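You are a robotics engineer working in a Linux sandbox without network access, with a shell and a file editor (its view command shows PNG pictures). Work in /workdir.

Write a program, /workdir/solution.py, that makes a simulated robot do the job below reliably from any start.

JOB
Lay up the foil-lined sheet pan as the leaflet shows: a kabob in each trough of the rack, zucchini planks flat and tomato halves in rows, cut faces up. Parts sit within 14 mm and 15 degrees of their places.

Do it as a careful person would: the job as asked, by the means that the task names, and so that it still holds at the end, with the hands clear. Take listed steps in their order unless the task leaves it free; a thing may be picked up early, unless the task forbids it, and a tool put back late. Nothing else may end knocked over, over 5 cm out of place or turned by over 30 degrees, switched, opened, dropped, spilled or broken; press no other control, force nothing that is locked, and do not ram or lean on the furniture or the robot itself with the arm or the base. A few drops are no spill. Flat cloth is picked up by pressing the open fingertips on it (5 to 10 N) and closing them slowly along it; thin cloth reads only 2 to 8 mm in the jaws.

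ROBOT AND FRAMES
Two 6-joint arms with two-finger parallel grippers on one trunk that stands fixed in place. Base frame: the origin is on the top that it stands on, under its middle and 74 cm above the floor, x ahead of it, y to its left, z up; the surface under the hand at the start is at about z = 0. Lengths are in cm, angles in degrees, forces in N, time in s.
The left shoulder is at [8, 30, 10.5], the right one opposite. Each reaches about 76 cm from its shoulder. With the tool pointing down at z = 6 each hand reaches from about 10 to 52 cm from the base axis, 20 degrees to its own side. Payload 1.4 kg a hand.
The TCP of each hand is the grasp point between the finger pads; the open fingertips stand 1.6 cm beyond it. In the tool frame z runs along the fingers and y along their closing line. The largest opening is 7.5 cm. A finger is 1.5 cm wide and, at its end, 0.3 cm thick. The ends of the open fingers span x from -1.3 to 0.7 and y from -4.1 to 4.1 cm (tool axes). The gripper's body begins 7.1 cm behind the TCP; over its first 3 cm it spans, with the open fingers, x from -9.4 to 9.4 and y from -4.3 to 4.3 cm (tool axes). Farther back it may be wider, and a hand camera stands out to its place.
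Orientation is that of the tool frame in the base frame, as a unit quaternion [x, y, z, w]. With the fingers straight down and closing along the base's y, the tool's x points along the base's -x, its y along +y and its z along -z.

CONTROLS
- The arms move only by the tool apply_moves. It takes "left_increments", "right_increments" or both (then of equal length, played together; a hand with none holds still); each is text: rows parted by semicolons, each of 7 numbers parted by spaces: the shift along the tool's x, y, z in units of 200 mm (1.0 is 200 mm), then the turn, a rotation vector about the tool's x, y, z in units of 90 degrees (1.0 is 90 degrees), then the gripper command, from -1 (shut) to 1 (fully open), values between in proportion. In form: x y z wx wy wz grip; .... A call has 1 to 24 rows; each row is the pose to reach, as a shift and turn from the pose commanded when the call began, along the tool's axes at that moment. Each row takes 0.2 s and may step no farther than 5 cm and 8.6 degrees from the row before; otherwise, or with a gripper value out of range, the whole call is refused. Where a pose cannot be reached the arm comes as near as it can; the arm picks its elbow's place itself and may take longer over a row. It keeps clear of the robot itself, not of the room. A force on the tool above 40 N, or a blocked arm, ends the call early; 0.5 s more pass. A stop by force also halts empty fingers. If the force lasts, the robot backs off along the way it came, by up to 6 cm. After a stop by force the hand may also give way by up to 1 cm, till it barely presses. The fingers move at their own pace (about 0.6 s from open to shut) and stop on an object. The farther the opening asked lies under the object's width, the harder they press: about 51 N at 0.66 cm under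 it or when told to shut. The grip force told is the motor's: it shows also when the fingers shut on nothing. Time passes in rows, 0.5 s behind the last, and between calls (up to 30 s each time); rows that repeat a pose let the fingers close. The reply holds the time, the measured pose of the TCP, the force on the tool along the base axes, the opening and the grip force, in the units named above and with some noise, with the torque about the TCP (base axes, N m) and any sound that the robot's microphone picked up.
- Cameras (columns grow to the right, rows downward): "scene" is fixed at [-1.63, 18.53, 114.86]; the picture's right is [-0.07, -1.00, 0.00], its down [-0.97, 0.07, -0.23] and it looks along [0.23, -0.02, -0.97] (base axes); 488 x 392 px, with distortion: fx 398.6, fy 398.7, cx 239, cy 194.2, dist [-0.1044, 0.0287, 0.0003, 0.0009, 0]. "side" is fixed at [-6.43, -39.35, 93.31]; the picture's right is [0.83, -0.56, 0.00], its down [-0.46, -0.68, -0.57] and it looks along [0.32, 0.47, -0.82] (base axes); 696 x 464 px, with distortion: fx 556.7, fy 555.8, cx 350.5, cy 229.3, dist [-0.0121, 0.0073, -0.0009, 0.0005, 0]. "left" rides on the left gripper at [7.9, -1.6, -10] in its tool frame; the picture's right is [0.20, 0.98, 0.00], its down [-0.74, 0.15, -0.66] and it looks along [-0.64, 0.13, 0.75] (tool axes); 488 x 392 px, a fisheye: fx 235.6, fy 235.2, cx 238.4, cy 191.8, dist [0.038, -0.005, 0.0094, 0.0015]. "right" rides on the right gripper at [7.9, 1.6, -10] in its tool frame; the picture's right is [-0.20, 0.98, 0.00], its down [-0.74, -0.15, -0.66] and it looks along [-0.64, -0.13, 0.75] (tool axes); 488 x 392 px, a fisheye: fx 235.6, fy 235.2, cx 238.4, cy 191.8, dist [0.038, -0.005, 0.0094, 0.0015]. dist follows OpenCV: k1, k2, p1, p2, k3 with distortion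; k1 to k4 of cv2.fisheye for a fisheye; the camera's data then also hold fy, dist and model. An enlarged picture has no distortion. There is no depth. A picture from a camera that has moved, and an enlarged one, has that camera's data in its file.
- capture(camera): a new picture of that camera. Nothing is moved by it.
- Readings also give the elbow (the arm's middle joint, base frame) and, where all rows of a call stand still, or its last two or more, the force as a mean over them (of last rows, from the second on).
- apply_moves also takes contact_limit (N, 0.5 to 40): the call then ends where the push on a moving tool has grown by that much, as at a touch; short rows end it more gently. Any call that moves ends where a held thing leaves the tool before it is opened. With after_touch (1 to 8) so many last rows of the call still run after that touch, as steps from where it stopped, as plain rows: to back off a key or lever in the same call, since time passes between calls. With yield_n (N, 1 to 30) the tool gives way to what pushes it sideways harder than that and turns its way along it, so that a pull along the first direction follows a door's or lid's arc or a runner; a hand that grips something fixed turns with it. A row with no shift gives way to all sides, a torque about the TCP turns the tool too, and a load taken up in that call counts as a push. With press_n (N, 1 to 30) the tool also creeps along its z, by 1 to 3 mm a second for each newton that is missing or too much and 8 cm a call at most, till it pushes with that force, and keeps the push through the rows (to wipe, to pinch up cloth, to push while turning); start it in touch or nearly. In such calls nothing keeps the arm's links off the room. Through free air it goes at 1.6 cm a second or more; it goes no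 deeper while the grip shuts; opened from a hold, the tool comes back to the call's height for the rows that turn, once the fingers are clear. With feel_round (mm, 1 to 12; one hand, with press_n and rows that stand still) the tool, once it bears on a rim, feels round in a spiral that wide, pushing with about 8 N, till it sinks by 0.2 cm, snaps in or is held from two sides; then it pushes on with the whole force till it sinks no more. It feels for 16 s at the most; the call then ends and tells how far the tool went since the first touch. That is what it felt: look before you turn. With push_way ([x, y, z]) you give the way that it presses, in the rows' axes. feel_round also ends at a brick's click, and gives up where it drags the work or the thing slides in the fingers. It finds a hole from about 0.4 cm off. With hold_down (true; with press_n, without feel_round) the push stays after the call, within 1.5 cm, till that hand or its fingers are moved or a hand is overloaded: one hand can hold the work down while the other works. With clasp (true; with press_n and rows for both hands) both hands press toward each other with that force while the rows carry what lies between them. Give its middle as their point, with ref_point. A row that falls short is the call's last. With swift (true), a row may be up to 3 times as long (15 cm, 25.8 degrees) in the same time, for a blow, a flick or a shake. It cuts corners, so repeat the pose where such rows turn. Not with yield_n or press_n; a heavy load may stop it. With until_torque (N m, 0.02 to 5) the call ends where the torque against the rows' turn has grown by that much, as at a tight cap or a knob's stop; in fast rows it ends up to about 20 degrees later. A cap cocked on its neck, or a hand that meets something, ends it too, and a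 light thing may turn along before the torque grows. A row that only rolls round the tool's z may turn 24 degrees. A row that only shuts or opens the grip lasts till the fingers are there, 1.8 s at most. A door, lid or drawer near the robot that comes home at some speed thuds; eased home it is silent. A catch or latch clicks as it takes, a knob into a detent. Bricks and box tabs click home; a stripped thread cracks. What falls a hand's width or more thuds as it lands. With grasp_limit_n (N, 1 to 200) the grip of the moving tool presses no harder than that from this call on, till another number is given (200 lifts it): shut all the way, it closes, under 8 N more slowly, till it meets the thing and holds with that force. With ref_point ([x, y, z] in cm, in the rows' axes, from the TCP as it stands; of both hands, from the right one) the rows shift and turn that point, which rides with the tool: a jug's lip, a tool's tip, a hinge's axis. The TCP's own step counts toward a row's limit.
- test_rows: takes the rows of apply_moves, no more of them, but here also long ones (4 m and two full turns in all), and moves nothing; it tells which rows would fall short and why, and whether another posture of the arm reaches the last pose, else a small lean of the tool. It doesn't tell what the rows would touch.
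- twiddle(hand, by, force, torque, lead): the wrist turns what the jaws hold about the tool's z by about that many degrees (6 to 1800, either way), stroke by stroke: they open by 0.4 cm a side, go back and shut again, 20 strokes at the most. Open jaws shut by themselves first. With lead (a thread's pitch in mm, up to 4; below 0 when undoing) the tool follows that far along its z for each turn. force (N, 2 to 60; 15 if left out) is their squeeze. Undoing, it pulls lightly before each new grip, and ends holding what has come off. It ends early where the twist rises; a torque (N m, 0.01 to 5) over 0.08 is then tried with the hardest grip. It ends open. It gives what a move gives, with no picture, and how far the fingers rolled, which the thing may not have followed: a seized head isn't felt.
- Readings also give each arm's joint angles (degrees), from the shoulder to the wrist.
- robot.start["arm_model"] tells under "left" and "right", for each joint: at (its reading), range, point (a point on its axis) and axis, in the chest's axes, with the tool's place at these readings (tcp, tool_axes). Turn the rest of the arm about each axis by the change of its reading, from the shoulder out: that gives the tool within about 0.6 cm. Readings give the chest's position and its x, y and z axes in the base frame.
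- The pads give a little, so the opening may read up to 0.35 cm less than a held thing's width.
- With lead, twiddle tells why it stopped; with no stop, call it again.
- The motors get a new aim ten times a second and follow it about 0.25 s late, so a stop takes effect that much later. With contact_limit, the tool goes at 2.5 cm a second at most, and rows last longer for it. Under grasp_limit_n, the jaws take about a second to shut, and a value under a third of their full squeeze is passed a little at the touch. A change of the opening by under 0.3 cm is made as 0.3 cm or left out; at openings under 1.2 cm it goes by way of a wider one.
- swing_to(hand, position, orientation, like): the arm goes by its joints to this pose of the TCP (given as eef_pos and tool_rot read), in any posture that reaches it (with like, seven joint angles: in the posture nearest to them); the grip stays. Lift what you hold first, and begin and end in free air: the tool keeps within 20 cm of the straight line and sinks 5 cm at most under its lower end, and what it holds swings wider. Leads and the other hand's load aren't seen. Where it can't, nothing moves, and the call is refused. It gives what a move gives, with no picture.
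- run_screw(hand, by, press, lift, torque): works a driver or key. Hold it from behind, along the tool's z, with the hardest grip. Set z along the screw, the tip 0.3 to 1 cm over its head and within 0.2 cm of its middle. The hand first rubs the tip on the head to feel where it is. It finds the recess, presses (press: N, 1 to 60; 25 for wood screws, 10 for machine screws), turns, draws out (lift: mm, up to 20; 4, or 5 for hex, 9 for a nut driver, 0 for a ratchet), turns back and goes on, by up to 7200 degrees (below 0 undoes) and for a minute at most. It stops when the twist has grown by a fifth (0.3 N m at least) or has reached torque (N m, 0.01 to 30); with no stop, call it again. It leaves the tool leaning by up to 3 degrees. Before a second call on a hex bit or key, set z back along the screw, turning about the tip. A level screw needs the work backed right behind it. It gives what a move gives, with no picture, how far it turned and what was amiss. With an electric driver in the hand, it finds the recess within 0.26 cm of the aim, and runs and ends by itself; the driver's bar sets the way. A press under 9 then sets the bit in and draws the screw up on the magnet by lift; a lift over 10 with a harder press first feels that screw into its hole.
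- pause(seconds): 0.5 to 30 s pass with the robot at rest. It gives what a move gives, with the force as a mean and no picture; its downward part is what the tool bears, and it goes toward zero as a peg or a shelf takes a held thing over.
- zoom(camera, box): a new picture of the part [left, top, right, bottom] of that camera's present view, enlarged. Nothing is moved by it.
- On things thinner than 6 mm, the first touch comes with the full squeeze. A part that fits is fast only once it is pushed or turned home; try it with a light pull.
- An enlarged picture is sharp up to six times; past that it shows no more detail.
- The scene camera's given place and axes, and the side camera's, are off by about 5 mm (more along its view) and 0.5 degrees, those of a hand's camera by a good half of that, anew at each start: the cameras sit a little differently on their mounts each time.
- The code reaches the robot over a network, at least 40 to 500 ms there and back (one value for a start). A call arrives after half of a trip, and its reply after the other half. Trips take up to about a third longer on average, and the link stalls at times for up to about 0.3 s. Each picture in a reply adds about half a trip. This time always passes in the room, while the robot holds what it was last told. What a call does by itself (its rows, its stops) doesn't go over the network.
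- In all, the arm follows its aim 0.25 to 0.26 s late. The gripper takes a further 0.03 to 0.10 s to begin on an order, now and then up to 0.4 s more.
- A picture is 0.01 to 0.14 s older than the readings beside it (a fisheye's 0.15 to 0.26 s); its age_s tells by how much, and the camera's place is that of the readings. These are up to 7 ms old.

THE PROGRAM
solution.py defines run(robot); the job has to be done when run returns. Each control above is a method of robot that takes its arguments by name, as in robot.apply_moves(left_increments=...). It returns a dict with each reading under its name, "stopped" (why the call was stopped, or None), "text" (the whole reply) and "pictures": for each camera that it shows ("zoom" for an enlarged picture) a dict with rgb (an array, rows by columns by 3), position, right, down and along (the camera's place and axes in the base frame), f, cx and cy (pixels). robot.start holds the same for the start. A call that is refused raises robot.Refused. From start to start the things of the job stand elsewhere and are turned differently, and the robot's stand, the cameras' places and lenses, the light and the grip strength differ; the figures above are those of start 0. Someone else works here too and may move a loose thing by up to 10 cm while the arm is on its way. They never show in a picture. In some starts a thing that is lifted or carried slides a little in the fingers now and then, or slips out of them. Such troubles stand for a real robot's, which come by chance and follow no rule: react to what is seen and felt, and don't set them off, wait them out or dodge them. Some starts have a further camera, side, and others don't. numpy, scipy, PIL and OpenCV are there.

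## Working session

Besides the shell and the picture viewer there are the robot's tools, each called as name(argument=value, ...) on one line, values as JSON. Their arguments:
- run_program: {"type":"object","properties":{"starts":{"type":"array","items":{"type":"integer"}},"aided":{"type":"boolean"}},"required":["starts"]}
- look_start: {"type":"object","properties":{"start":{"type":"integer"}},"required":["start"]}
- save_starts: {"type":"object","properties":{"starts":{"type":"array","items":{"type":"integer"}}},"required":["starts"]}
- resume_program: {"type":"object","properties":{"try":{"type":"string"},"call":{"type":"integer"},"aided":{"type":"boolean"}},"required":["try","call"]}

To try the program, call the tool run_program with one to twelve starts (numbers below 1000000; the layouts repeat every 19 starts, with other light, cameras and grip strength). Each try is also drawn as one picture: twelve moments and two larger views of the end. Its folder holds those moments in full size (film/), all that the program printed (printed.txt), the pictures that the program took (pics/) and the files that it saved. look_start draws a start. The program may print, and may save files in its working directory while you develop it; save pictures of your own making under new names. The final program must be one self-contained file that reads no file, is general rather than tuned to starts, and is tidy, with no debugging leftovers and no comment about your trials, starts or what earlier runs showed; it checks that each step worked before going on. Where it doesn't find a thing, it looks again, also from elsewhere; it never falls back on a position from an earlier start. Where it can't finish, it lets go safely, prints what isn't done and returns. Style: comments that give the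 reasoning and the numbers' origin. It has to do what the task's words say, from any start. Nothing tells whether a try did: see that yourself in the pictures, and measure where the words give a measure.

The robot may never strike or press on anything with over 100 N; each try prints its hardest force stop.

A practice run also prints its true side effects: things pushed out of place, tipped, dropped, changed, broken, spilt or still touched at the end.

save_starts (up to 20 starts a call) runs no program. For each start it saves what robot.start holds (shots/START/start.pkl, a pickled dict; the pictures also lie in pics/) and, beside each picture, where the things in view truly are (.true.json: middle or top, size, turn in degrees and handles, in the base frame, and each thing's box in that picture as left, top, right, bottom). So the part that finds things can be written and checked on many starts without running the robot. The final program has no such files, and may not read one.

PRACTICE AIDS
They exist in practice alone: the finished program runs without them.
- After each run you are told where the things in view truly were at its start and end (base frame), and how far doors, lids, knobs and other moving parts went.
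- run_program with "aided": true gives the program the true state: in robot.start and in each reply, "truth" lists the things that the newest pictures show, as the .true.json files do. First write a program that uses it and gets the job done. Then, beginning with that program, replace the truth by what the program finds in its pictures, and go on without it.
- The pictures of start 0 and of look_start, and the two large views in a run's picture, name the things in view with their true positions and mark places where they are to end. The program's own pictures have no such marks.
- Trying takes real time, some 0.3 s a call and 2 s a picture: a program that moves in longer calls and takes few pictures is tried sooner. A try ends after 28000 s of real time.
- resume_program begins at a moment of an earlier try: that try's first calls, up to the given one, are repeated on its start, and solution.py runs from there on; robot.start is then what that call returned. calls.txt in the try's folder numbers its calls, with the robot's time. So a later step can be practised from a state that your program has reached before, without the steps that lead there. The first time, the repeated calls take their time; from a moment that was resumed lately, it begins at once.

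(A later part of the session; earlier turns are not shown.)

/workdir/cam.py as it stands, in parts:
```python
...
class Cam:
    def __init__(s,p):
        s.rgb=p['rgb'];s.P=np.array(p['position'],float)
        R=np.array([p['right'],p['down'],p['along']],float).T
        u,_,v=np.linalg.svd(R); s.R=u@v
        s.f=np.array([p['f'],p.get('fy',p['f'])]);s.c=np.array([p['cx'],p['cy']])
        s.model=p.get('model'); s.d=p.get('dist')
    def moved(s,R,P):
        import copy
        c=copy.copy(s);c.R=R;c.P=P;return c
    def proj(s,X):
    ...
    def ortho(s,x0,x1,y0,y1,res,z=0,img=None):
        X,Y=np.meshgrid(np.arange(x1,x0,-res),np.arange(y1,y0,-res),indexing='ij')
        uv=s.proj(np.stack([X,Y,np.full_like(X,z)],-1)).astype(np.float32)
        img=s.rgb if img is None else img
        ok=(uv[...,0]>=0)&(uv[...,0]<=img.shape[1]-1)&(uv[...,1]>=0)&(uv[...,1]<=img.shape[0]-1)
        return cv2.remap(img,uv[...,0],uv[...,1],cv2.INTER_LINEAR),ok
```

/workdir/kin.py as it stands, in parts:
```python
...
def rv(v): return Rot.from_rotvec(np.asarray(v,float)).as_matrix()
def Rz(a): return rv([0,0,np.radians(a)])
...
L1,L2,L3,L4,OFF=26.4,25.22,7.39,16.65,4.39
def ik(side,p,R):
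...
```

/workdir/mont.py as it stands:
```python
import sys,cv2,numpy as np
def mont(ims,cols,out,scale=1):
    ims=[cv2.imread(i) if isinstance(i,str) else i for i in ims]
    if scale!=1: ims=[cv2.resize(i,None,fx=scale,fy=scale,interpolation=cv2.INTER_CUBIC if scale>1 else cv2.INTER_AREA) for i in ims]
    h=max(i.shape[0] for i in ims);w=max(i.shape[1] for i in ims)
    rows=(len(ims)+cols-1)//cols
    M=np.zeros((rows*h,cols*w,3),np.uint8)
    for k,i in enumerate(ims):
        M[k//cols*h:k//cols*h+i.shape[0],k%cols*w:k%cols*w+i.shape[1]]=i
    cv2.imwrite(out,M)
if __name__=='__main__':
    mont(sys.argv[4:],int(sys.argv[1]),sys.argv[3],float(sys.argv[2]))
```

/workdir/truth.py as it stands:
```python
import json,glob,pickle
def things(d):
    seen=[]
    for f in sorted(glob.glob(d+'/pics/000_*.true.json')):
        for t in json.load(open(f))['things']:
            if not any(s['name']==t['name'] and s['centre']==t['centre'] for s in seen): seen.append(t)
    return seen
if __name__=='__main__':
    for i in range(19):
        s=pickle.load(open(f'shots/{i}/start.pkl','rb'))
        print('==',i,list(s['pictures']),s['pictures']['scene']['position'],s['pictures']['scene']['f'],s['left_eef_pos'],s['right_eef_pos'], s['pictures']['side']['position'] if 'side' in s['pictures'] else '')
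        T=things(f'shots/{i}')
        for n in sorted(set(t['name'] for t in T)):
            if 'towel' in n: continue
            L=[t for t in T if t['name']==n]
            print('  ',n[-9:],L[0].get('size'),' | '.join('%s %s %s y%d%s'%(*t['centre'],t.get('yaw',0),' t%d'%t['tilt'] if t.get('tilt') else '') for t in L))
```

View /workdir/v/a.png

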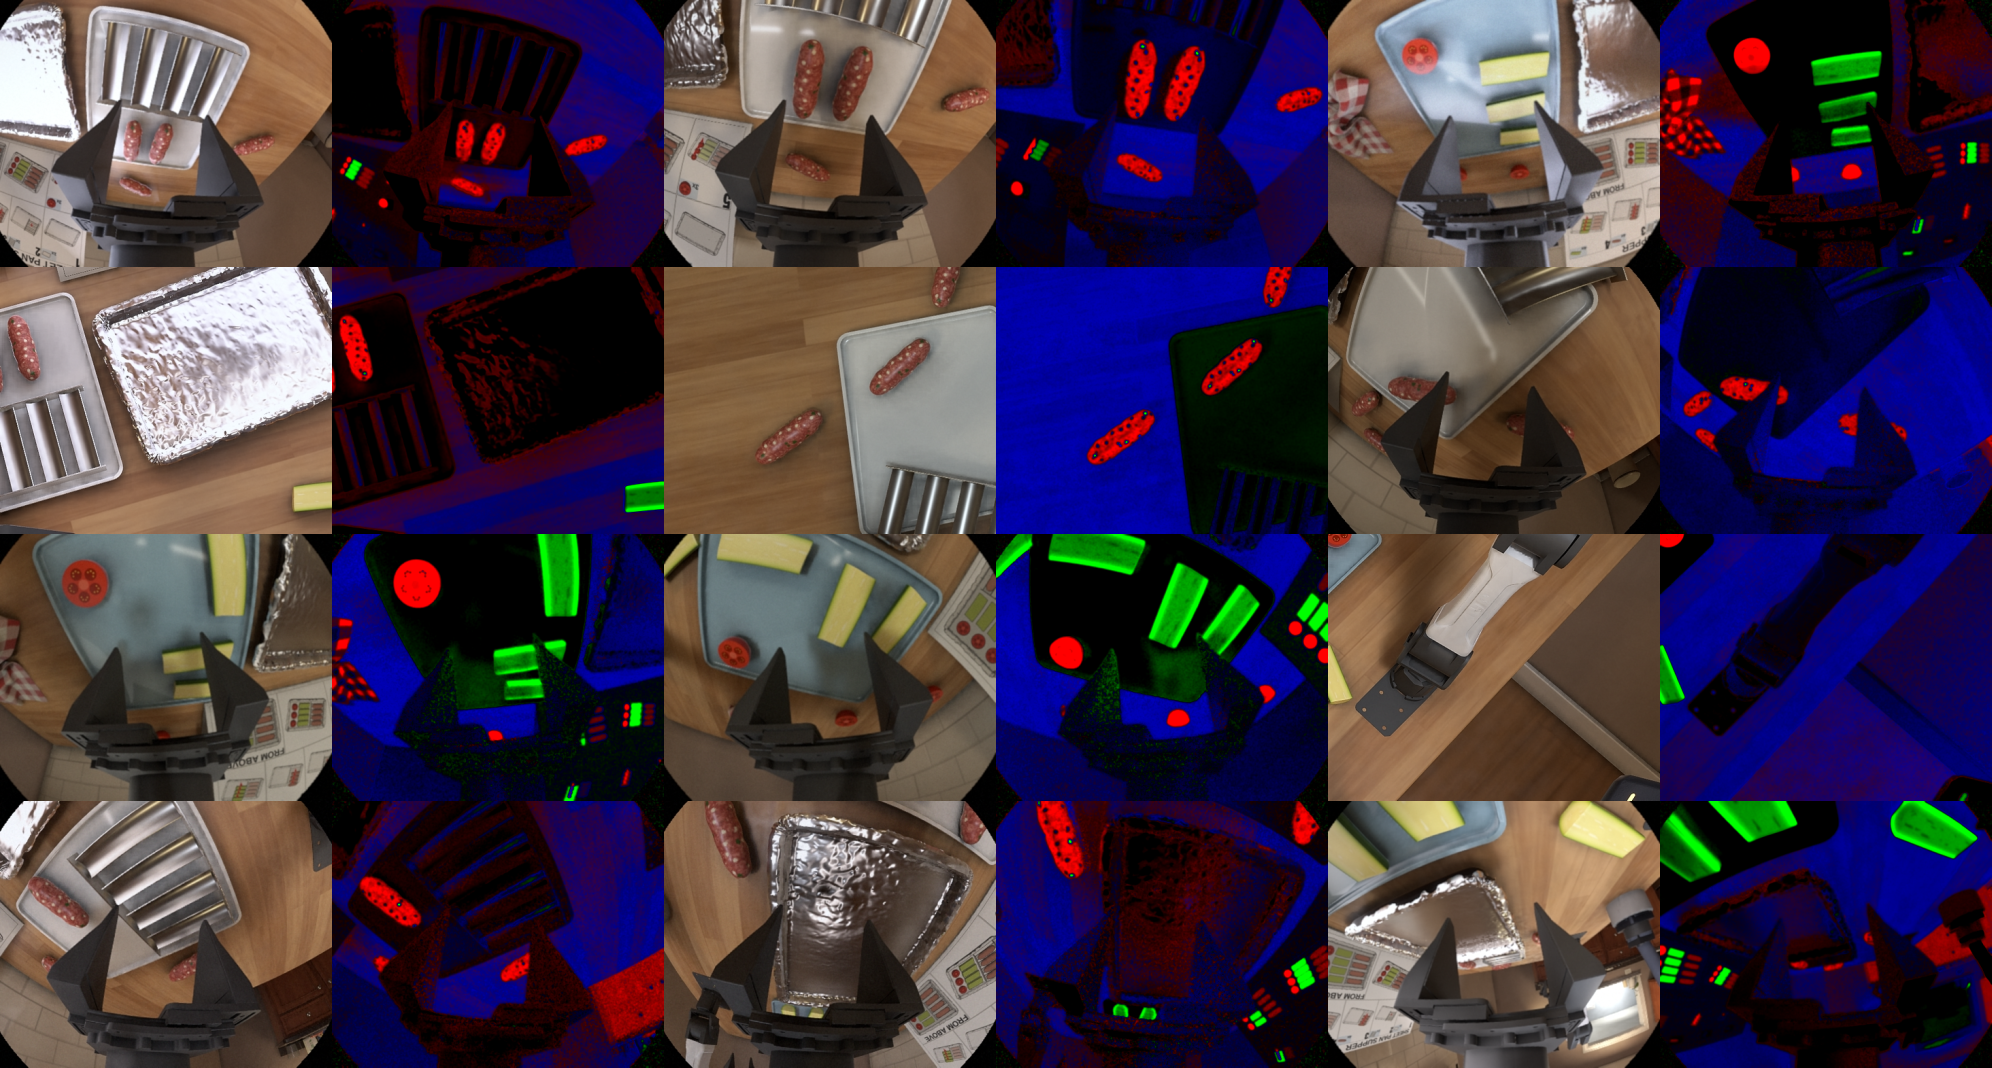

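```bash
cd /workdir; cat > vis.py <<'E'
import numpy as np, cv2
from cam import *
def scores(rgb):
    f=cv2.GaussianBlur(rgb.astype(np.float32),(0,0),.7)
    r,g,b=f[...,0],f[...,1],f[...,2]
    v=f.max(2)+20
    a=(r-g)/v;c=(g-b)/v
    red=np.clip((a-1.2*np.abs(c)-.02)/.2,0,1)
    green=np.clip((np.minimum(c-1.6*a,c)-.0)/.16,0,1)
    wood=np.clip((np.minimum(c-.3*a,a-.3*c)-.02)/.12,0,1)
    return {'red':red,'green':green,'bare':1-wood}
def ring(r,z,n=24):
    t=np.arange(n)*2*np.pi/n; return np.c_[r*np.cos(t),r*np.sin(t),np.full(n,z)]
def tray(a,b,r,z):
    t=np.radians(np.arange(0,91,30))
    return np.array([[sx*(a-r+r*np.cos(u)),sy*(b-r+r*np.sin(u)),z] for sx in(1,-1) for sy in(1,-1) for u in t])
SHAPE={
 'tomato':np.vstack([ring(r,1.15-d) for d,r in((0,2.4),(.7,2.35),(1.4,2.0),(2.0,1.5),(2.3,1.0))]),
 'plank':np.array([[x+.12*y*s*k,y*s*k,.9-d] for d,k in((0,1),(.6,.97),(1.2,.83),(1.8,.55)) for s in(1,-1) for x,y in((-4.43,1.75),(0,1.83),(4.43,1.75))]),
 'kabob':np.array([[s*x,r*np.cos(t),r*np.sin(t)] for s in(1,-1) for x,r in((0,1.55),(3,1.5),(4.1,1.25),(4.8,.8),(5.2,.15)) for t in np.arange(16)*np.pi/8]),
 'platter':np.vstack([tray(11.5,14.5,1.8,.6),tray(11.5,14.5,1.8,.4),tray(10.7,13.7,1.5,-.6)]),
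 'pan':np.vstack([tray(12.3,17.2,1.8,1.0),tray(12.3,17.2,1.8,.5),tray(10.5,15.3,1.5,-1.2)]),
}
COL={'tomato':'red','kabob':'red','plank':'green','platter':'bare','pan':'bare'}
def outline(cam,kind,R,p,step):
    V=SHAPE[kind]@R.T+p
    D=V-cam.P
    if kind in('pan','platter'): m=D[:,:2]/np.maximum(-D[:,2:],.5)
    else:
        w=(p-cam.P)/np.linalg.norm(p-cam.P);u=np.cross(w,[.31,.72,.62]);u/=np.linalg.norm(u);v=np.cross(w,u)
        m=np.c_[D@u,D@v]/np.maximum(D@w,.3)[:,None]
    H=V[cv2.convexHull(m.astype(np.float32),returnPoints=False)[:,0]];H=np.vstack([H,H[:1]])
    s=np.r_[0,np.cumsum(np.linalg.norm(np.diff(H,axis=0),axis=1))];t=np.arange(step/2,s[-1],step)
    f=lambda t:np.stack([np.interp(t%s[-1],s,H[:,i]) for i in range(3)],1)
    X=f(t);d=cam.proj(f(t+.15))-cam.proj(f(t-.15));n=np.c_[d[:,1],-d[:,0]];n/=np.linalg.norm(n,axis=1)[:,None]+1e-9
    n*=np.sign(((cam.proj(X+.05*(X-p))-cam.proj(X))*n).sum())
    return X,n
FINGER=np.array([[.7,0,1.7],[.7,.35,1.7],[-.2,0,1.7],[-.2,.35,1.7],[-1.6,0,-1.1],[-4.8,0,-5.2],[.9,0,-5.5],[.9,2.5,-5.3],[.7,2.6,-6.9],[-4.8,2.5,-5.5],[.8,0,-6.9]])
def free_mask(cam,mR,mP,w):
    c=cam.moved(mR,mP);h,W=cam.rgb.shape[:2];m=np.zeros((h,W),np.uint8)
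    for s in(1,-1):
        F=FINGER*[1,s,1]+[0,s*w/2,0]
        cv2.fillConvexPoly(m,cv2.convexHull(c.proj(F).astype(np.int32)),1)
    B=np.array([[x,y,z] for x in(.8,-5) for y in np.linspace(-4.8,4.8,5) for z in(-6.5,-13)])
    cv2.fillConvexPoly(m,cv2.convexHull(c.proj(B).astype(np.int32)),1)
    y,x=np.mgrid[:h,:W];m[np.hypot(x-W/2,y-h/2)>276]=1
    return cv2.dilate(m,np.ones((5,5),np.uint8))==0
def samp(img,uv):
    sh=uv.shape[:-1];uv=uv.reshape(-1,sh[-1],2).astype(np.float32)
    return cv2.remap(img,uv[...,0],uv[...,1],cv2.INTER_LINEAR,borderValue=0).reshape(sh)
def edges(S,free,cam,X,n,col,sig):
    W=int(2.5*sig)+2;k=max(2,int(sig/2));o=np.arange(-W-k,W+k)+.5
    uv=cam.proj(X)[:,None]+o[None,:,None]*n[:,None]
    v=samp(S[col],uv);ok=samp(free,uv)>.99
    cs=lambda a:np.c_[np.zeros(len(a)),np.cumsum(a,1)]
    C=cs(v);O=cs(~ok)
    e=(2*C[:,k:-k]-C[:,:-2*k]-C[:,2*k:])/k
    e=np.maximum(e,0)*(O[:,2*k:]==O[:,:-2*k])
    off=np.arange(-W,W+1)
    g=e**3*np.exp(-.5*(off/sig)**2)
    j=g.argmax(1);near=np.abs(off[None]-off[j][:,None])<=k
    w=e**3*near;mu=(w*off).sum(1)/(w.sum(1)+1e-9)
    best=g.max(1)
    return mu,best/(best+.03),ok[:,W+k],e[np.arange(len(e)),j]
def locate(cam,tcp,free,world,Sp=(.6,3),seed=0,tries=6):
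    S=scores(cam.rgb);free=free.astype(np.float32)
    def at(x): Q=rv(x[3:]); return cam.moved(Q@cam.R,tcp+x[:3]+Q@(cam.P-tcp))
    sd=np.r_[[Sp[0]]*3,[np.radians(Sp[1])]*3]
    def pts(c):
        out=[]
        for kind,R,p in world:
            d=np.linalg.norm(p-c.P)
            if d>50: continue
            X,n=outline(c,kind,R,p,1.2 if COL[kind]=='bare' else max(.5,d/35))
            uv=c.proj(X);k=(samp(free,uv[None])[0]>.99)&(np.linalg.norm(X-c.P,axis=1)<45)
            if k.sum()>2: out.append((X[k],n[k],COL[kind]))
        return out
    def refine(x,sigs):
        for sig in sigs:
            c=at(x);J=[];r=[];w=[];tot=0;N=0
            P=pts(c)
            if not P: return -1e9,x,None,0
            for X,n,col in P:
                mu,wt,ok,e=edges(S,free,c,X,n,col,sig);u=c.proj(X)
                J.append(np.stack([((at(x+1e-4*d).proj(X)-u)*n).sum(1)/1e-4 for d in np.eye(6)],1));r.append(mu)
                w.append(wt*(.4 if col=='bare' else 1));tot+=((wt*np.exp(-.5*(mu/1.5)**2)-.3)*(.6 if col=='bare' else 1)).sum();N+=len(X)
            J=np.vstack(J);r=np.concatenate(r);w=np.concatenate(w);d=np.zeros(6)
            for _ in range(4):
                s=max(1,sig/2);q=w/(1+((r-J@d)/s)**2)/s**2/4
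                H=J.T@(J*q[:,None])+np.diag(sd**-2);d=np.linalg.solve(H,J.T@(q*r)-x/sd**2)
            x=x+d
        return tot-.5*((x/sd)**2).sum()*2,x,H,N
    rng=np.random.default_rng(seed)
    c=[refine(rng.normal(size=6)*sd*(i>0)*.8,(14,10,7,4,3)) for i in range(tries)]
    sc,x,H,N=refine(max(c,key=lambda t:t[0])[1],(3,2,2,1.5,1.5))
    im=cam.rgb.copy();c=at(x)
    for X,n,col in pts(c):
        for u in c.proj(X): cv2.circle(im,(int(u[0]+.5),int(u[1]+.5)),1,(255,0,255),-1)
    im[(free>0)&(cv2.erode(free,np.ones((3,3)))==0)]=(0,255,255)
    return x,H,sc,N,im
def kind_of(n):
    for k in('tomato','plank','rack','kabob','platter','pan','leaflet','towel'):
        if k in n: return k
E
cat > a5.py <<'E'
import pickle,sys,time
from vis import *
from mont import mont
from truth import things
np.set_printoptions(suppress=True,linewidth=150)
out={}
for s in (14,2,6):
    log=pickle.load(open(f'runs/006_start{s}/log.pkl','rb'))
    world=[(kind_of(t['name']),Rz(t['yaw']),np.array(t['centre'])) for t in things(f'shots/{s}') if kind_of(t['name']) in SHAPE]
    ims=[];out[s]=[]
    for k,r in log:
        if k not in('left','right'): continue
        c=Cam(r['pictures'][k]);p=np.array(r[k+'_eef_pos']);R=Rot.from_quat(r[k+'_tool_rot']).as_matrix()
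        t0=time.time()
        x,H,sc,N,im=locate(c,p,free_mask(c,R.T@c.R,R.T@(c.P-p),r[k+'_grip_width']),world)
        e=np.sqrt(np.diag(np.linalg.inv(H)))
        if s==14: print(k[0],np.round(ik(k,p,R)).astype(int),np.round(x[:3],2),np.round(np.degrees(x[3:]),1),'%.2f %.2f'%(e[:3].max(),np.degrees(e[3:].max())),int(sc),N)
        ims.append(im[...,::-1]);out[s].append((k,p,R,x,H,sc,N,r[k+'_joint angles']))
    mont(ims[::2][:12],4,f'v/l{s}.png')
pickle.dump(out,open('poses.pkl','wb'));print(time.time()-t0)
E
python3 a5.py
```

```text
l [ 17   9  92  79   0 -17] [ 0.11 -0.22 -0.41] [1.1 0.6 2.1] 0.19 0.58 26 187
l [ 17  10 101  70   0 -17] [ 0.08 -0.38 -0.35] [1.  0.3 1.9] 0.15 0.70 26 173
l [ 17  11 106  64   0 -17] [ 0.09 -0.38 -0.28] [0.9 0.3 2. ] 0.12 0.68 30 142
l [ 23   9 101  70   0  21] [ 0.36 -0.19 -0.42] [1.1 1.9 1.6] 0.18 0.54 14 127
l [ 28   5 106  70   0  61] [ 0.35 -0.2  -0.49] [0.2 2.6 2.3] 0.16 0.61 35 126
l [ 31 -29 134  49 -15 -27] [ 0.1  -0.36 -0.53] [-0.8  2.3  2.4] 0.27 0.65 20 171
l [ -3  -2 114  70  30  94] [ 0.48  0.56 -0.11] [1.3 0.6 2.2] 0.16 0.53 29 134
l [ 12   5 106  69   0 -57] [ 0.12 -0.28 -0.2 ] [1.1 1.4 1.5] 0.15 0.64 23 138
l [ 12  43  51  85   0 -12] [ 0.02 -0.25 -0.25] [1.4 0.9 1.7] 0.09 0.36 63 209
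l [ 14  17  92  47  -6 -13] [ 0.06 -0.34 -0.53] [0.1 2.2 2.6] 0.09 0.38 31 211
l [ 12  30  77  39  -7 -10] [-0.51 -0.05 -0.31] [-2.  1.  2.] 0.11 0.73 9 97
l [-30  21  82  77   0 -59] [ 0.02  0.34 -0.07] [ 1.8 -0.1  1.9] 0.25 0.90 13 88
l [-25  35  68  76   0 -65] [ 0.01  0.06 -0.31] [1.5 0.4 1.8] 0.28 0.93 10 59
l [-36   8 106  66   0 -54] [ 0.02  0.56 -0.01] [3.  0.1 2.6] 0.26 1.06 11 83
l [-38  26  82  60 -15 -51] [ 0.28  0.32 -0.46] [2.6 0.9 2.4] 0.22 0.32 39 143
r [ 13  18  85  77   0 -13] [-0.12  0.28  0.28] [-1.1 -3.6 -2.7] 0.11 0.46 59 231
r [ 13  18  96  66   0 -13] [-0.06  0.22  0.34] [-0.7 -3.2 -2.3] 0.09 0.61 50 212
r [19 18 97 66  0 26] [-0.08  0.06  0.36] [ 0.2 -3.5 -2.6] 0.11 0.39 47 223
r [29 17 98 65  0 61] [0.02 0.32 0.32] [ 1.  -3.6 -2.7] 0.06 0.45 54 234
r [23 35 72 74  0 67] [-0.26  0.45  0.37] [-0.1 -3.8 -2.4] 0.06 0.47 53 257
r [ 37   2 115  63   0  54] [-0.01  0.3   0.13] [ 1.7 -4.  -2.3] 0.13 0.64 47 194
r [ 19 -10 127  53  28  68] [ 0.03 -0.16  0.47] [ 0.1 -2.5 -1.8] 0.10 0.46 45 236
r [12 34 73 43  0 -1] [-0.57  0.29  0.65] [ 0.8 -3.5 -3. ] 0.07 0.40 24 117
r [  9  22  89  69   0 -69] [-0.12  0.11  0.2 ] [-0.7 -4.  -2.5] 0.06 0.39 65 245
r [ 54   4 110  65   0  -4] [-0.28  0.62  0.42] [ 2.  -2.1 -2.2] 0.18 0.60 31 169
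r [44 34 63 65 17 42] [-0.2   0.14  0.12] [ 1.3 -0.8 -3.1] 0.36 0.94 0 90
r [36 42 59 57 28 48] [-0.05 -0.02 -0.09] [ 0.7 -0.9 -2.6] 0.54 1.08 -2 88
r [53 26 81 56 12 36] [-0.37  0.37  0.3 ] [ 0.4 -0.9 -3.7] 0.40 1.48 3 84
r [44 40 61 79  0 46] [-0.07  0.46  0.12] [ 0.4 -2.3 -3. ] 0.17 0.87 20 111
0.283524751663208
```

View /workdir/v/l14.png

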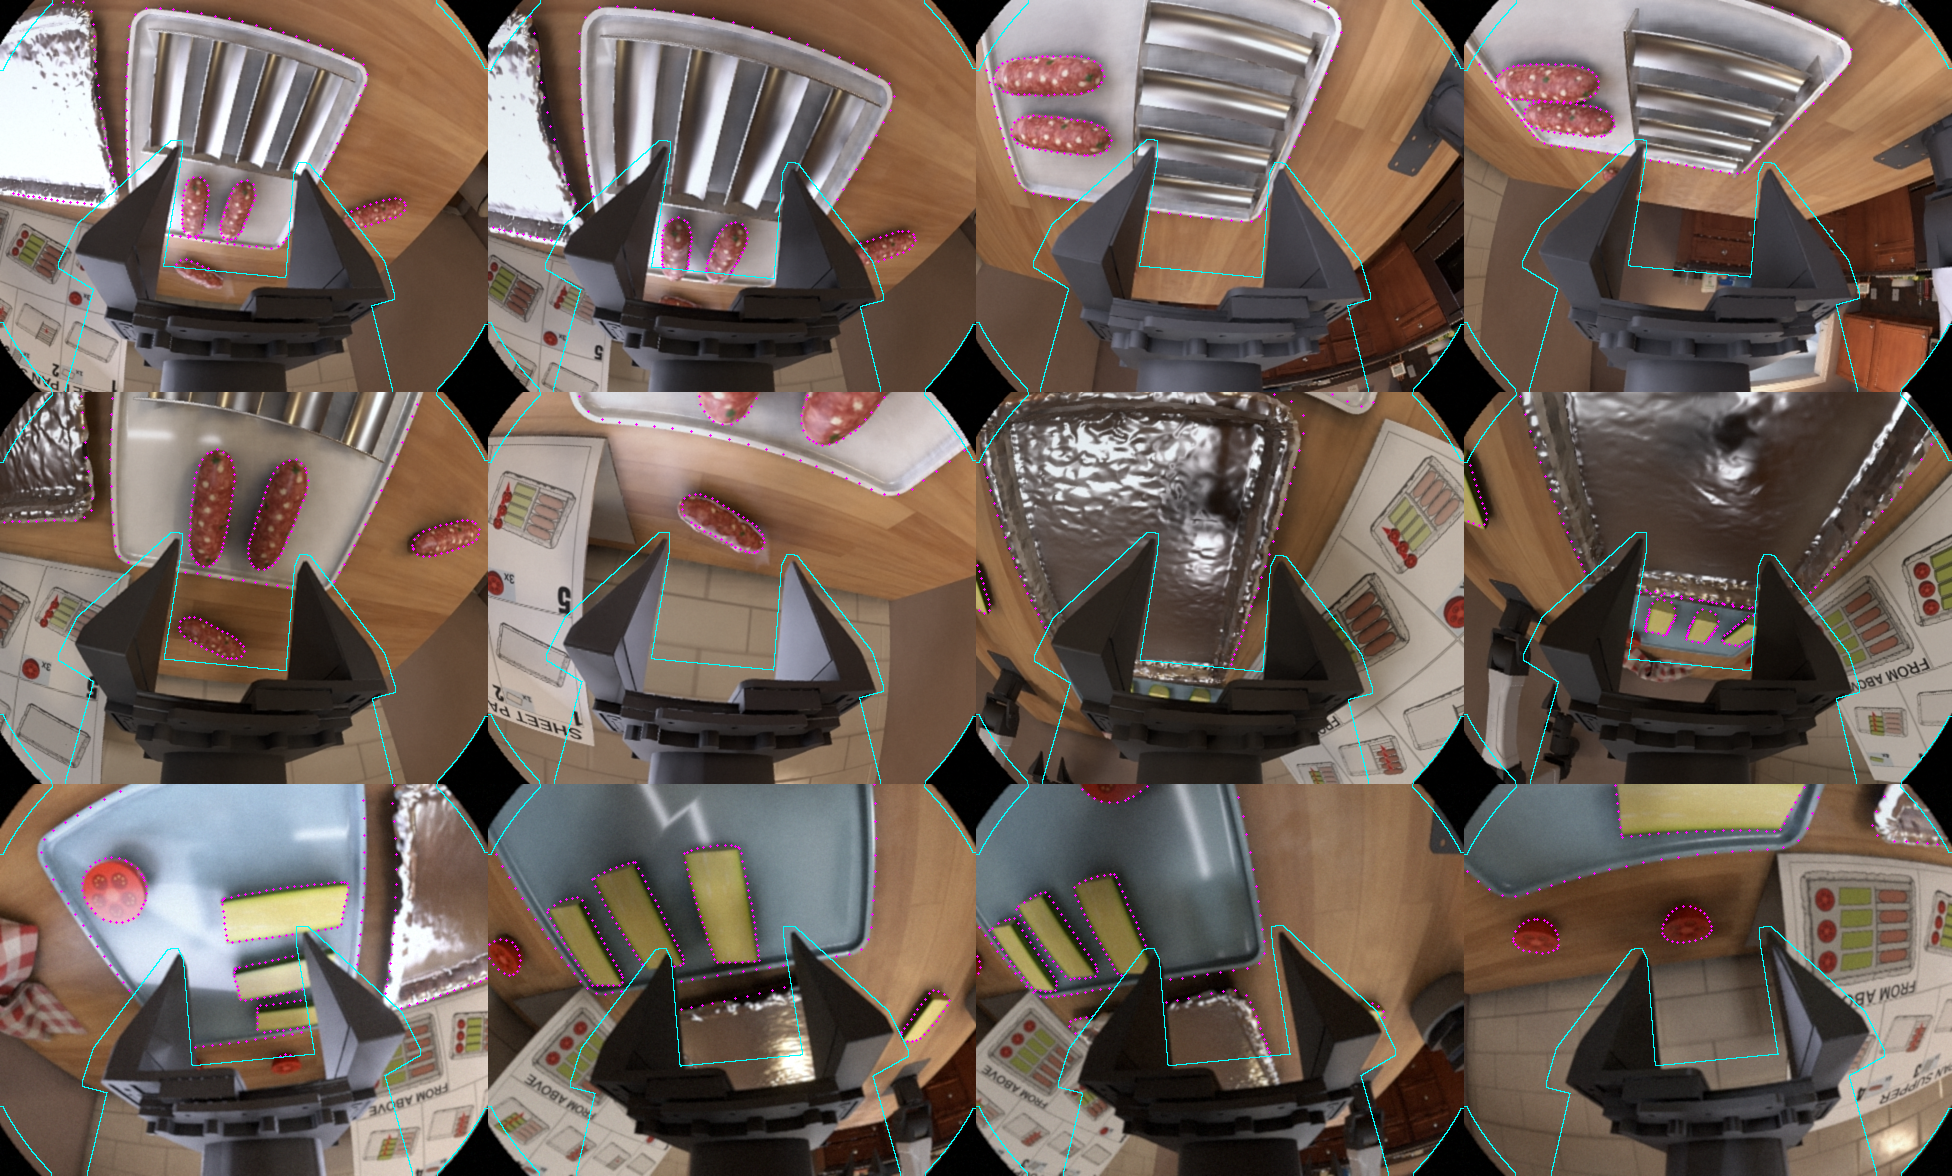

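```bash
cd /workdir; cat > a6.py <<'E'
import pickle
from kin import *
np.set_printoptions(suppress=True,linewidth=170,precision=2)
D=pickle.load(open('poses.pkl','rb'))
def axes(side,p,R):
    q=np.radians(ik(side,p,R));s=1 if side=='left' else -1
    A=rv([0,0,q[0]]);B=np.array([6,30*s,10.5]);y=A[:,1]
    d=lambda a:A@[np.sin(a),0,np.cos(a)]
    S=B+2*A[:,0];E=S+L1*d(q[1]);f=q[1]+q[2]-np.radians(13.77);F=E+L2*d(f);pt=q[1]+q[2]+q[3];W=F+L3*d(pt)
    return [(B,np.array([0,0,1.])),(S,y),(E,y),(F,y),(W,d(pt-np.pi/2)),(W,R[:,2])]
def basis(side,p,R,mode):
    ax=axes(side,p,R);C=[];sd=[]
    col=lambda o,a:np.r_[np.cross(a,p-o),a]
    if 'j' in mode: C+=[col(*a) for a in ax];sd+=[np.radians(x) for x in(1,1,1,2,2,2)]
    if 't' in mode: C+=[np.r_[R[:,i],0,0,0] for i in range(3)];sd+=[.4]*3
    if 'r' in mode: C+=[np.r_[0,0,0,R[:,i]] for i in range(3)];sd+=[np.radians(3)]*3
    if 'b' in mode: C+=list(np.eye(6)[:3]);sd+=[.4]*3
    if 'w' in mode: C+=list(np.eye(6)[3:]);sd+=[np.radians(3)]*3
    if 'g' in mode:
        com=p-12*R[:,2]-4*R[:,0]
        C+=[col(o,a)*(np.cross(com-o,[0,0,-1])@a)/30 for o,a in ax[1:5]];sd+=[np.radians(1)]*4
    return np.array(C).T,np.array(sd)
for mode in ('j','jt','tr','jtr','jtb','jtrb','jtrbg','jtrbwg'):
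  print(mode)
  for s in D:
    for side in('left','right'):
        V=[v for v in D[s] if v[0]==side and v[5]>8]
        def fit(V):
            sd=basis(side,V[0][1],V[0][2],mode)[1];A=np.diag(sd**-2);b=0
            for k,p,R,x,H,*_ in V:
                B=basis(side,p,R,mode)[0];W=np.linalg.inv(np.linalg.inv(H)+np.diag([.1]*3+[.005]*3)**2);A=A+B.T@W@B;b=b+B.T@W@x
            return np.linalg.solve(A,b),sd
        res=[]
        for i,v in enumerate(V):
            th,_=fit(V[:i]+V[i+1:]);res.append(v[3]-basis(side,v[1],v[2],mode)[0]@th)
        res=np.array(res)*[1,1,1,57.3,57.3,57.3];th,sd=fit(V)
        print('  ',s,side[0],len(V),np.sqrt((res**2).mean(0)),np.where(sd<.2,57.3,1)*th if len(mode)<4 else '')
E
python3 a6.py
```

```text
j
   14 l 15 [0.28 0.29 0.18 0.63 0.71 0.39] [-0.59  0.87 -0.21  0.28  1.39 -2.47]
   14 r 11 [0.31 0.22 0.38 0.53 0.77 0.35] [ 0.67 -2.38  2.15 -2.6  -1.08  2.99]
   2 l 14 [0.33 0.25 0.23 0.6  0.83 0.32] [ 1.56 -1.16  1.63 -1.79 -3.22  0.46]
   2 r 11 [0.23 0.19 0.21 0.9  0.77 0.59] [ 0.35 -0.45 -0.13  0.08  0.26 -0.91]
   6 l 12 [0.18 0.3  0.11 0.75 0.61 0.35] [-0.17  1.33 -0.28  0.55  1.45 -1.69]
   6 r 10 [0.23 0.22 0.12 0.23 0.7  0.46] [-0.98  0.64 -0.13  0.55  0.04  1.98]
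jt
   14 l 15 [0.3  0.32 0.19 0.64 0.7  0.38] [-0.42  0.93 -0.02  0.02  1.41 -2.31 -0.02 -0.14 -0.12]
   14 r 11 [0.33 0.26 0.38 0.55 0.76 0.35] [ 0.82 -2.2   3.05 -3.72 -1.    3.16  0.07 -0.14 -0.53]
   2 l 14 [0.24 0.3  0.15 0.65 0.71 0.34] [ 1.58 -0.63  0.84 -1.78 -3.2   0.46  0.53 -0.19 -0.05]
   2 r 11 [0.19 0.19 0.21 0.87 0.77 0.57] [ 0.03 -0.13  0.44 -0.76  0.23 -1.3  -0.07  0.32 -0.44]
   6 l 12 [0.21 0.25 0.15 0.78 0.64 0.36] [-0.26  1.55 -0.72  0.61  1.46 -1.78  0.25  0.05  0.04]
   6 r 10 [0.2  0.19 0.11 0.28 0.69 0.46] [-0.81  0.68 -0.11  0.41  0.11  2.15  0.13 -0.14 -0.06]
tr
   14 l 15 [0.3  0.24 0.17 1.18 1.03 0.34] [ 0.1  -0.24  0.29 -0.89  1.18 -2.08]
   14 r 11 [0.27 0.23 0.16 1.57 2.22 0.48] [-0.13  0.2  -0.39  2.04 -2.02  2.39]
   2 l 14 [0.26 0.2  0.29 2.19 1.68 0.81] [ 0.29 -0.09 -0.11  1.93 -1.86 -0.79]
   2 r 11 [0.2  0.18 0.21 1.03 0.6  0.56] [-0.15  0.25 -0.3  -0.03 -0.62 -1.37]
   6 l 12 [0.3  0.24 0.19 1.43 0.86 0.36] [ 0.32  0.16  0.52 -1.15  1.46 -1.62]
   6 r 10 [0.27 0.3  0.17 0.73 0.65 0.54] [ 0.41 -0.23  0.17 -0.59  0.58  2.87]
jtr
   14 l 15 [0.3  0.31 0.18 0.7  0.8  0.35] [-0.26  0.81  0.11 -0.12  1.09 -1.04 -0.05 -0.27 -0.15 -0.33  0.44 -1.18]
   14 r 11 [0.31 0.27 0.32 0.7  1.14 0.35] [ 0.63 -1.84  2.48 -3.12 -0.57  0.97  0.11  0.04 -0.46  0.87 -0.67  2.02]
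   2 l 14 [0.23 0.26 0.14 0.93 0.56 0.37] [ 1.43 -0.66  0.91 -1.78 -2.83 -0.05  0.53 -0.13 -0.03  0.49 -0.4   0.45]
   2 r 11 [0.18 0.2  0.21 1.   0.64 0.57] [ 0.08  0.    0.21 -0.52  0.11 -0.09 -0.05  0.23 -0.41 -0.06 -0.39 -1.19]
   6 l 12 [0.2  0.25 0.11 0.82 0.75 0.36] [-0.28  1.27 -0.3   0.11  1.38 -0.6   0.24 -0.03 -0.01 -0.13  0.62 -1.24]
   6 r 10 [0.19 0.18 0.12 0.33 0.51 0.5 ] [-0.57  0.57 -0.06  0.41 -0.35  0.66  0.12 -0.05  0.   -0.57 -0.07  1.71]
jtb
   14 l 15 [0.24 0.21 0.14 0.6  0.75 0.36] [-0.12 -0.33  0.95  0.7   1.53 -2.14 -0.14 -0.13 -0.28  0.81 -0.15 -0.41]
   14 r 11 [0.19 0.17 0.19 0.51 0.55 0.29] [ 0.52 -0.07 -0.57 -2.61 -1.27  3.02  0.16 -0.19 -0.43 -1.29 -0.13 -0.25]
   2 l 14 [0.15 0.15 0.11 0.72 0.52 0.23] [ 0.86 -0.27  0.61 -2.14 -3.46 -0.05  0.52 -0.12 -0.37 -0.46  0.46 -0.24]
   2 r 11 [0.18 0.19 0.21 0.88 0.77 0.57] [-0.11  0.05 -0.1  -0.45  0.2  -1.44 -0.05  0.32 -0.46 -0.16  0.05 -0.15]
   6 l 12 [0.21 0.19 0.14 0.69 0.62 0.35] [-0.56  0.65  0.1   1.05  1.49 -2.05  0.25  0.12 -0.06  0.68  0.06 -0.21]
   6 r 10 [0.19 0.09 0.13 0.36 0.7  0.46] [-0.33  0.23  0.65  0.17  0.21  2.62  0.09 -0.16 -0.03  0.37 -0.25  0.11]
jtrb
   14 l 15 [0.24 0.21 0.14 0.66 0.7  0.36] 
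   14 r 11 [0.19 0.17 0.19 0.5  0.71 0.29] 
   2 l 14 [0.16 0.15 0.11 0.68 0.51 0.25] 
   2 r 11 [0.18 0.2  0.21 0.96 0.66 0.57] 
   6 l 12 [0.2  0.19 0.14 0.75 0.61 0.35] 
   6 r 10 [0.2  0.11 0.14 0.38 0.71 0.49] 
jtrbg
   14 l 15 [0.24 0.21 0.18 0.67 0.66 0.35] 
   14 r 11 [0.18 0.14 0.16 0.46 0.67 0.29] 
   2 l 14 [0.14 0.14 0.12 0.66 0.53 0.24] 
   2 r 11 [0.18 0.2  0.22 0.97 0.69 0.57] 
   6 l 12 [0.2  0.19 0.15 0.76 0.63 0.35] 
   6 r 10 [0.2  0.1  0.12 0.39 0.7  0.49] 
jtrbwg
   14 l 15 [0.23 0.22 0.19 0.6  0.65 0.35] 
   14 r 11 [0.16 0.15 0.14 0.58 0.65 0.34] 
   2 l 14 [0.13 0.13 0.12 0.38 0.49 0.25] 
   2 r 11 [0.2  0.2  0.23 0.84 0.73 0.59] 
   6 l 12 [0.2  0.21 0.16 0.78 0.6  0.36] 
   6 r 10 [0.19 0.07 0.1  0.22 0.54 0.5 ] 
```

save_starts(starts=[19,21,28,30,36,38,40,47,49,55])

```text
shots/19: start.pkl, pics/000_scene.true.json, pics/000_right.true.json, pics/000_left.true.json, pics/000_side.true.json
shots/21: start.pkl, pics/000_scene.true.json, pics/000_right.true.json, pics/000_left.true.json, pics/000_side.true.json
shots/28: start.pkl, pics/000_scene.true.json, pics/000_right.true.json, pics/000_left.true.json, pics/000_side.true.json
shots/30: start.pkl, pics/000_scene.true.json, pics/000_right.true.json, pics/000_left.true.json, pics/000_side.true.json
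shots/36: start.pkl, pics/000_scene.true.json, pics/000_right.true.json, pics/000_left.true.json, pics/000_side.true.json
shots/38: start.pkl, pics/000_scene.true.json, pics/000_right.true.json, pics/000_left.true.json, pics/000_side.true.json
shots/40: start.pkl, pics/000_scene.true.json, pics/000_right.true.json, pics/000_left.true.json, pics/000_side.true.json
shots/47: start.pkl, pics/000_scene.true.json, pics/000_right.true.json, pics/000_left.true.json, pics/000_side.true.json
shots/49: start.pkl, pics/000_scene.true.json, pics/000_right.true.json, pics/000_left.true.json, pics/000_side.true.json
shots/55: start.pkl, pics/000_scene.true.json, pics/000_right.true.json, pics/000_left.true.json, pics/000_side.true.json
```

```bash
cd /workdir
cat > a7.py <<'E'
import pickle
from cam import *
from mont import mont
for i in (0,19,38,2,21,40,9,28,47,11,30,49,17,36,55):
    s=pickle.load(open(f'shots/{i}/start.pkl','rb'));p=s['pictures']
    print(i,p['scene']['position'],p['scene']['f'],p['scene']['rgb'].shape,'side' in p,s['left_eef_pos'],p['left']['f'],p['left']['rgb'].shape)
ims=[]
for i in (0,3,17,9):
    s=pickle.load(open(f'shots/{i}/start.pkl','rb'));p=s['pictures']
    for k in('scene','side'):
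        o,_=Cam(p[k]).ortho(-30,100,-110,110,.3);o=o[...,::-1].copy()
        for x in range(-20,100,20): cv2.putText(o,str(x),(0,int((100-x)/.3)),0,.4,(0,255,0));cv2.line(o,(0,int((100-x)/.3)),(733,int((100-x)/.3)),(0,120,0))
        for y in range(-100,110,20): cv2.putText(o,str(y),(int((110-y)/.3),10),0,.4,(0,255,0));cv2.line(o,(int((110-y)/.3),0),(int((110-y)/.3),433),(0,120,0))
        ims.append(o)
mont(ims,2,'v/a.png')
E
python3 a7.py
```

```text
0 [ -1.63  18.53 114.86] 398.6 (392, 488, 3) True [39.83, 29.73, 13.28] 235.6 (392, 488, 3)
19 [ -1.56  17.21 114.86] 395.5 (392, 488, 3) True [39.84, 29.73, 13.26] 235.6 (392, 488, 3)
38 [ 16.32  19.73 118.03] 314.1 (392, 488, 3) True [39.82, 29.71, 13.28] 235.6 (392, 488, 3)
2 [  5.3   16.47 119.05] 452.7 (392, 488, 3) True [27.16, 46.27, 13.79] 235.6 (392, 488, 3)
21 [  7.6   39.81 115.63] 373.7 (392, 488, 3) True [27.15, 46.27, 13.78] 235.6 (392, 488, 3)
40 [  5.21  31.14 117.15] 383.6 (392, 488, 3) True [27.17, 46.27, 13.8] 235.6 (392, 488, 3)
9 [ 20.65  -7.54 115.51] 349.3 (392, 488, 3) True [39.72, 29.75, 13.22] 235.6 (392, 488, 3)
28 [ -0.3   40.19 143.03] 477.5 (392, 488, 3) True [39.67, 29.75, 13.2] 235.6 (392, 488, 3)
47 [ 17.43 -26.78 111.18] 424.1 (392, 488, 3) True [39.7, 29.74, 13.19] 235.6 (392, 488, 3)
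11 [  7.78  40.53 107.18] 351.8 (392, 488, 3) True [39.85, 29.68, 13.72] 235.6 (392, 488, 3)
30 [  0.24 -18.01 109.73] 326.6 (392, 488, 3) True [39.85, 29.73, 13.73] 235.6 (392, 488, 3)
49 [  9.6   36.21 145.84] 456.3 (392, 488, 3) True [39.83, 29.72, 13.72] 235.6 (392, 488, 3)
17 [-19.15  -7.79 146.51] 453.5 (392, 488, 3) True [39.9, 29.77, 12.19] 235.6 (392, 488, 3)
36 [  0.17 -11.69 115.37] 346.8 (392, 488, 3) True [39.9, 29.79, 12.19] 235.6 (392, 488, 3)
55 [ -1.73 -61.38  92.85] 338.9 (392, 488, 3) True [39.91, 29.79, 12.21] 235.6 (392, 488, 3)
```

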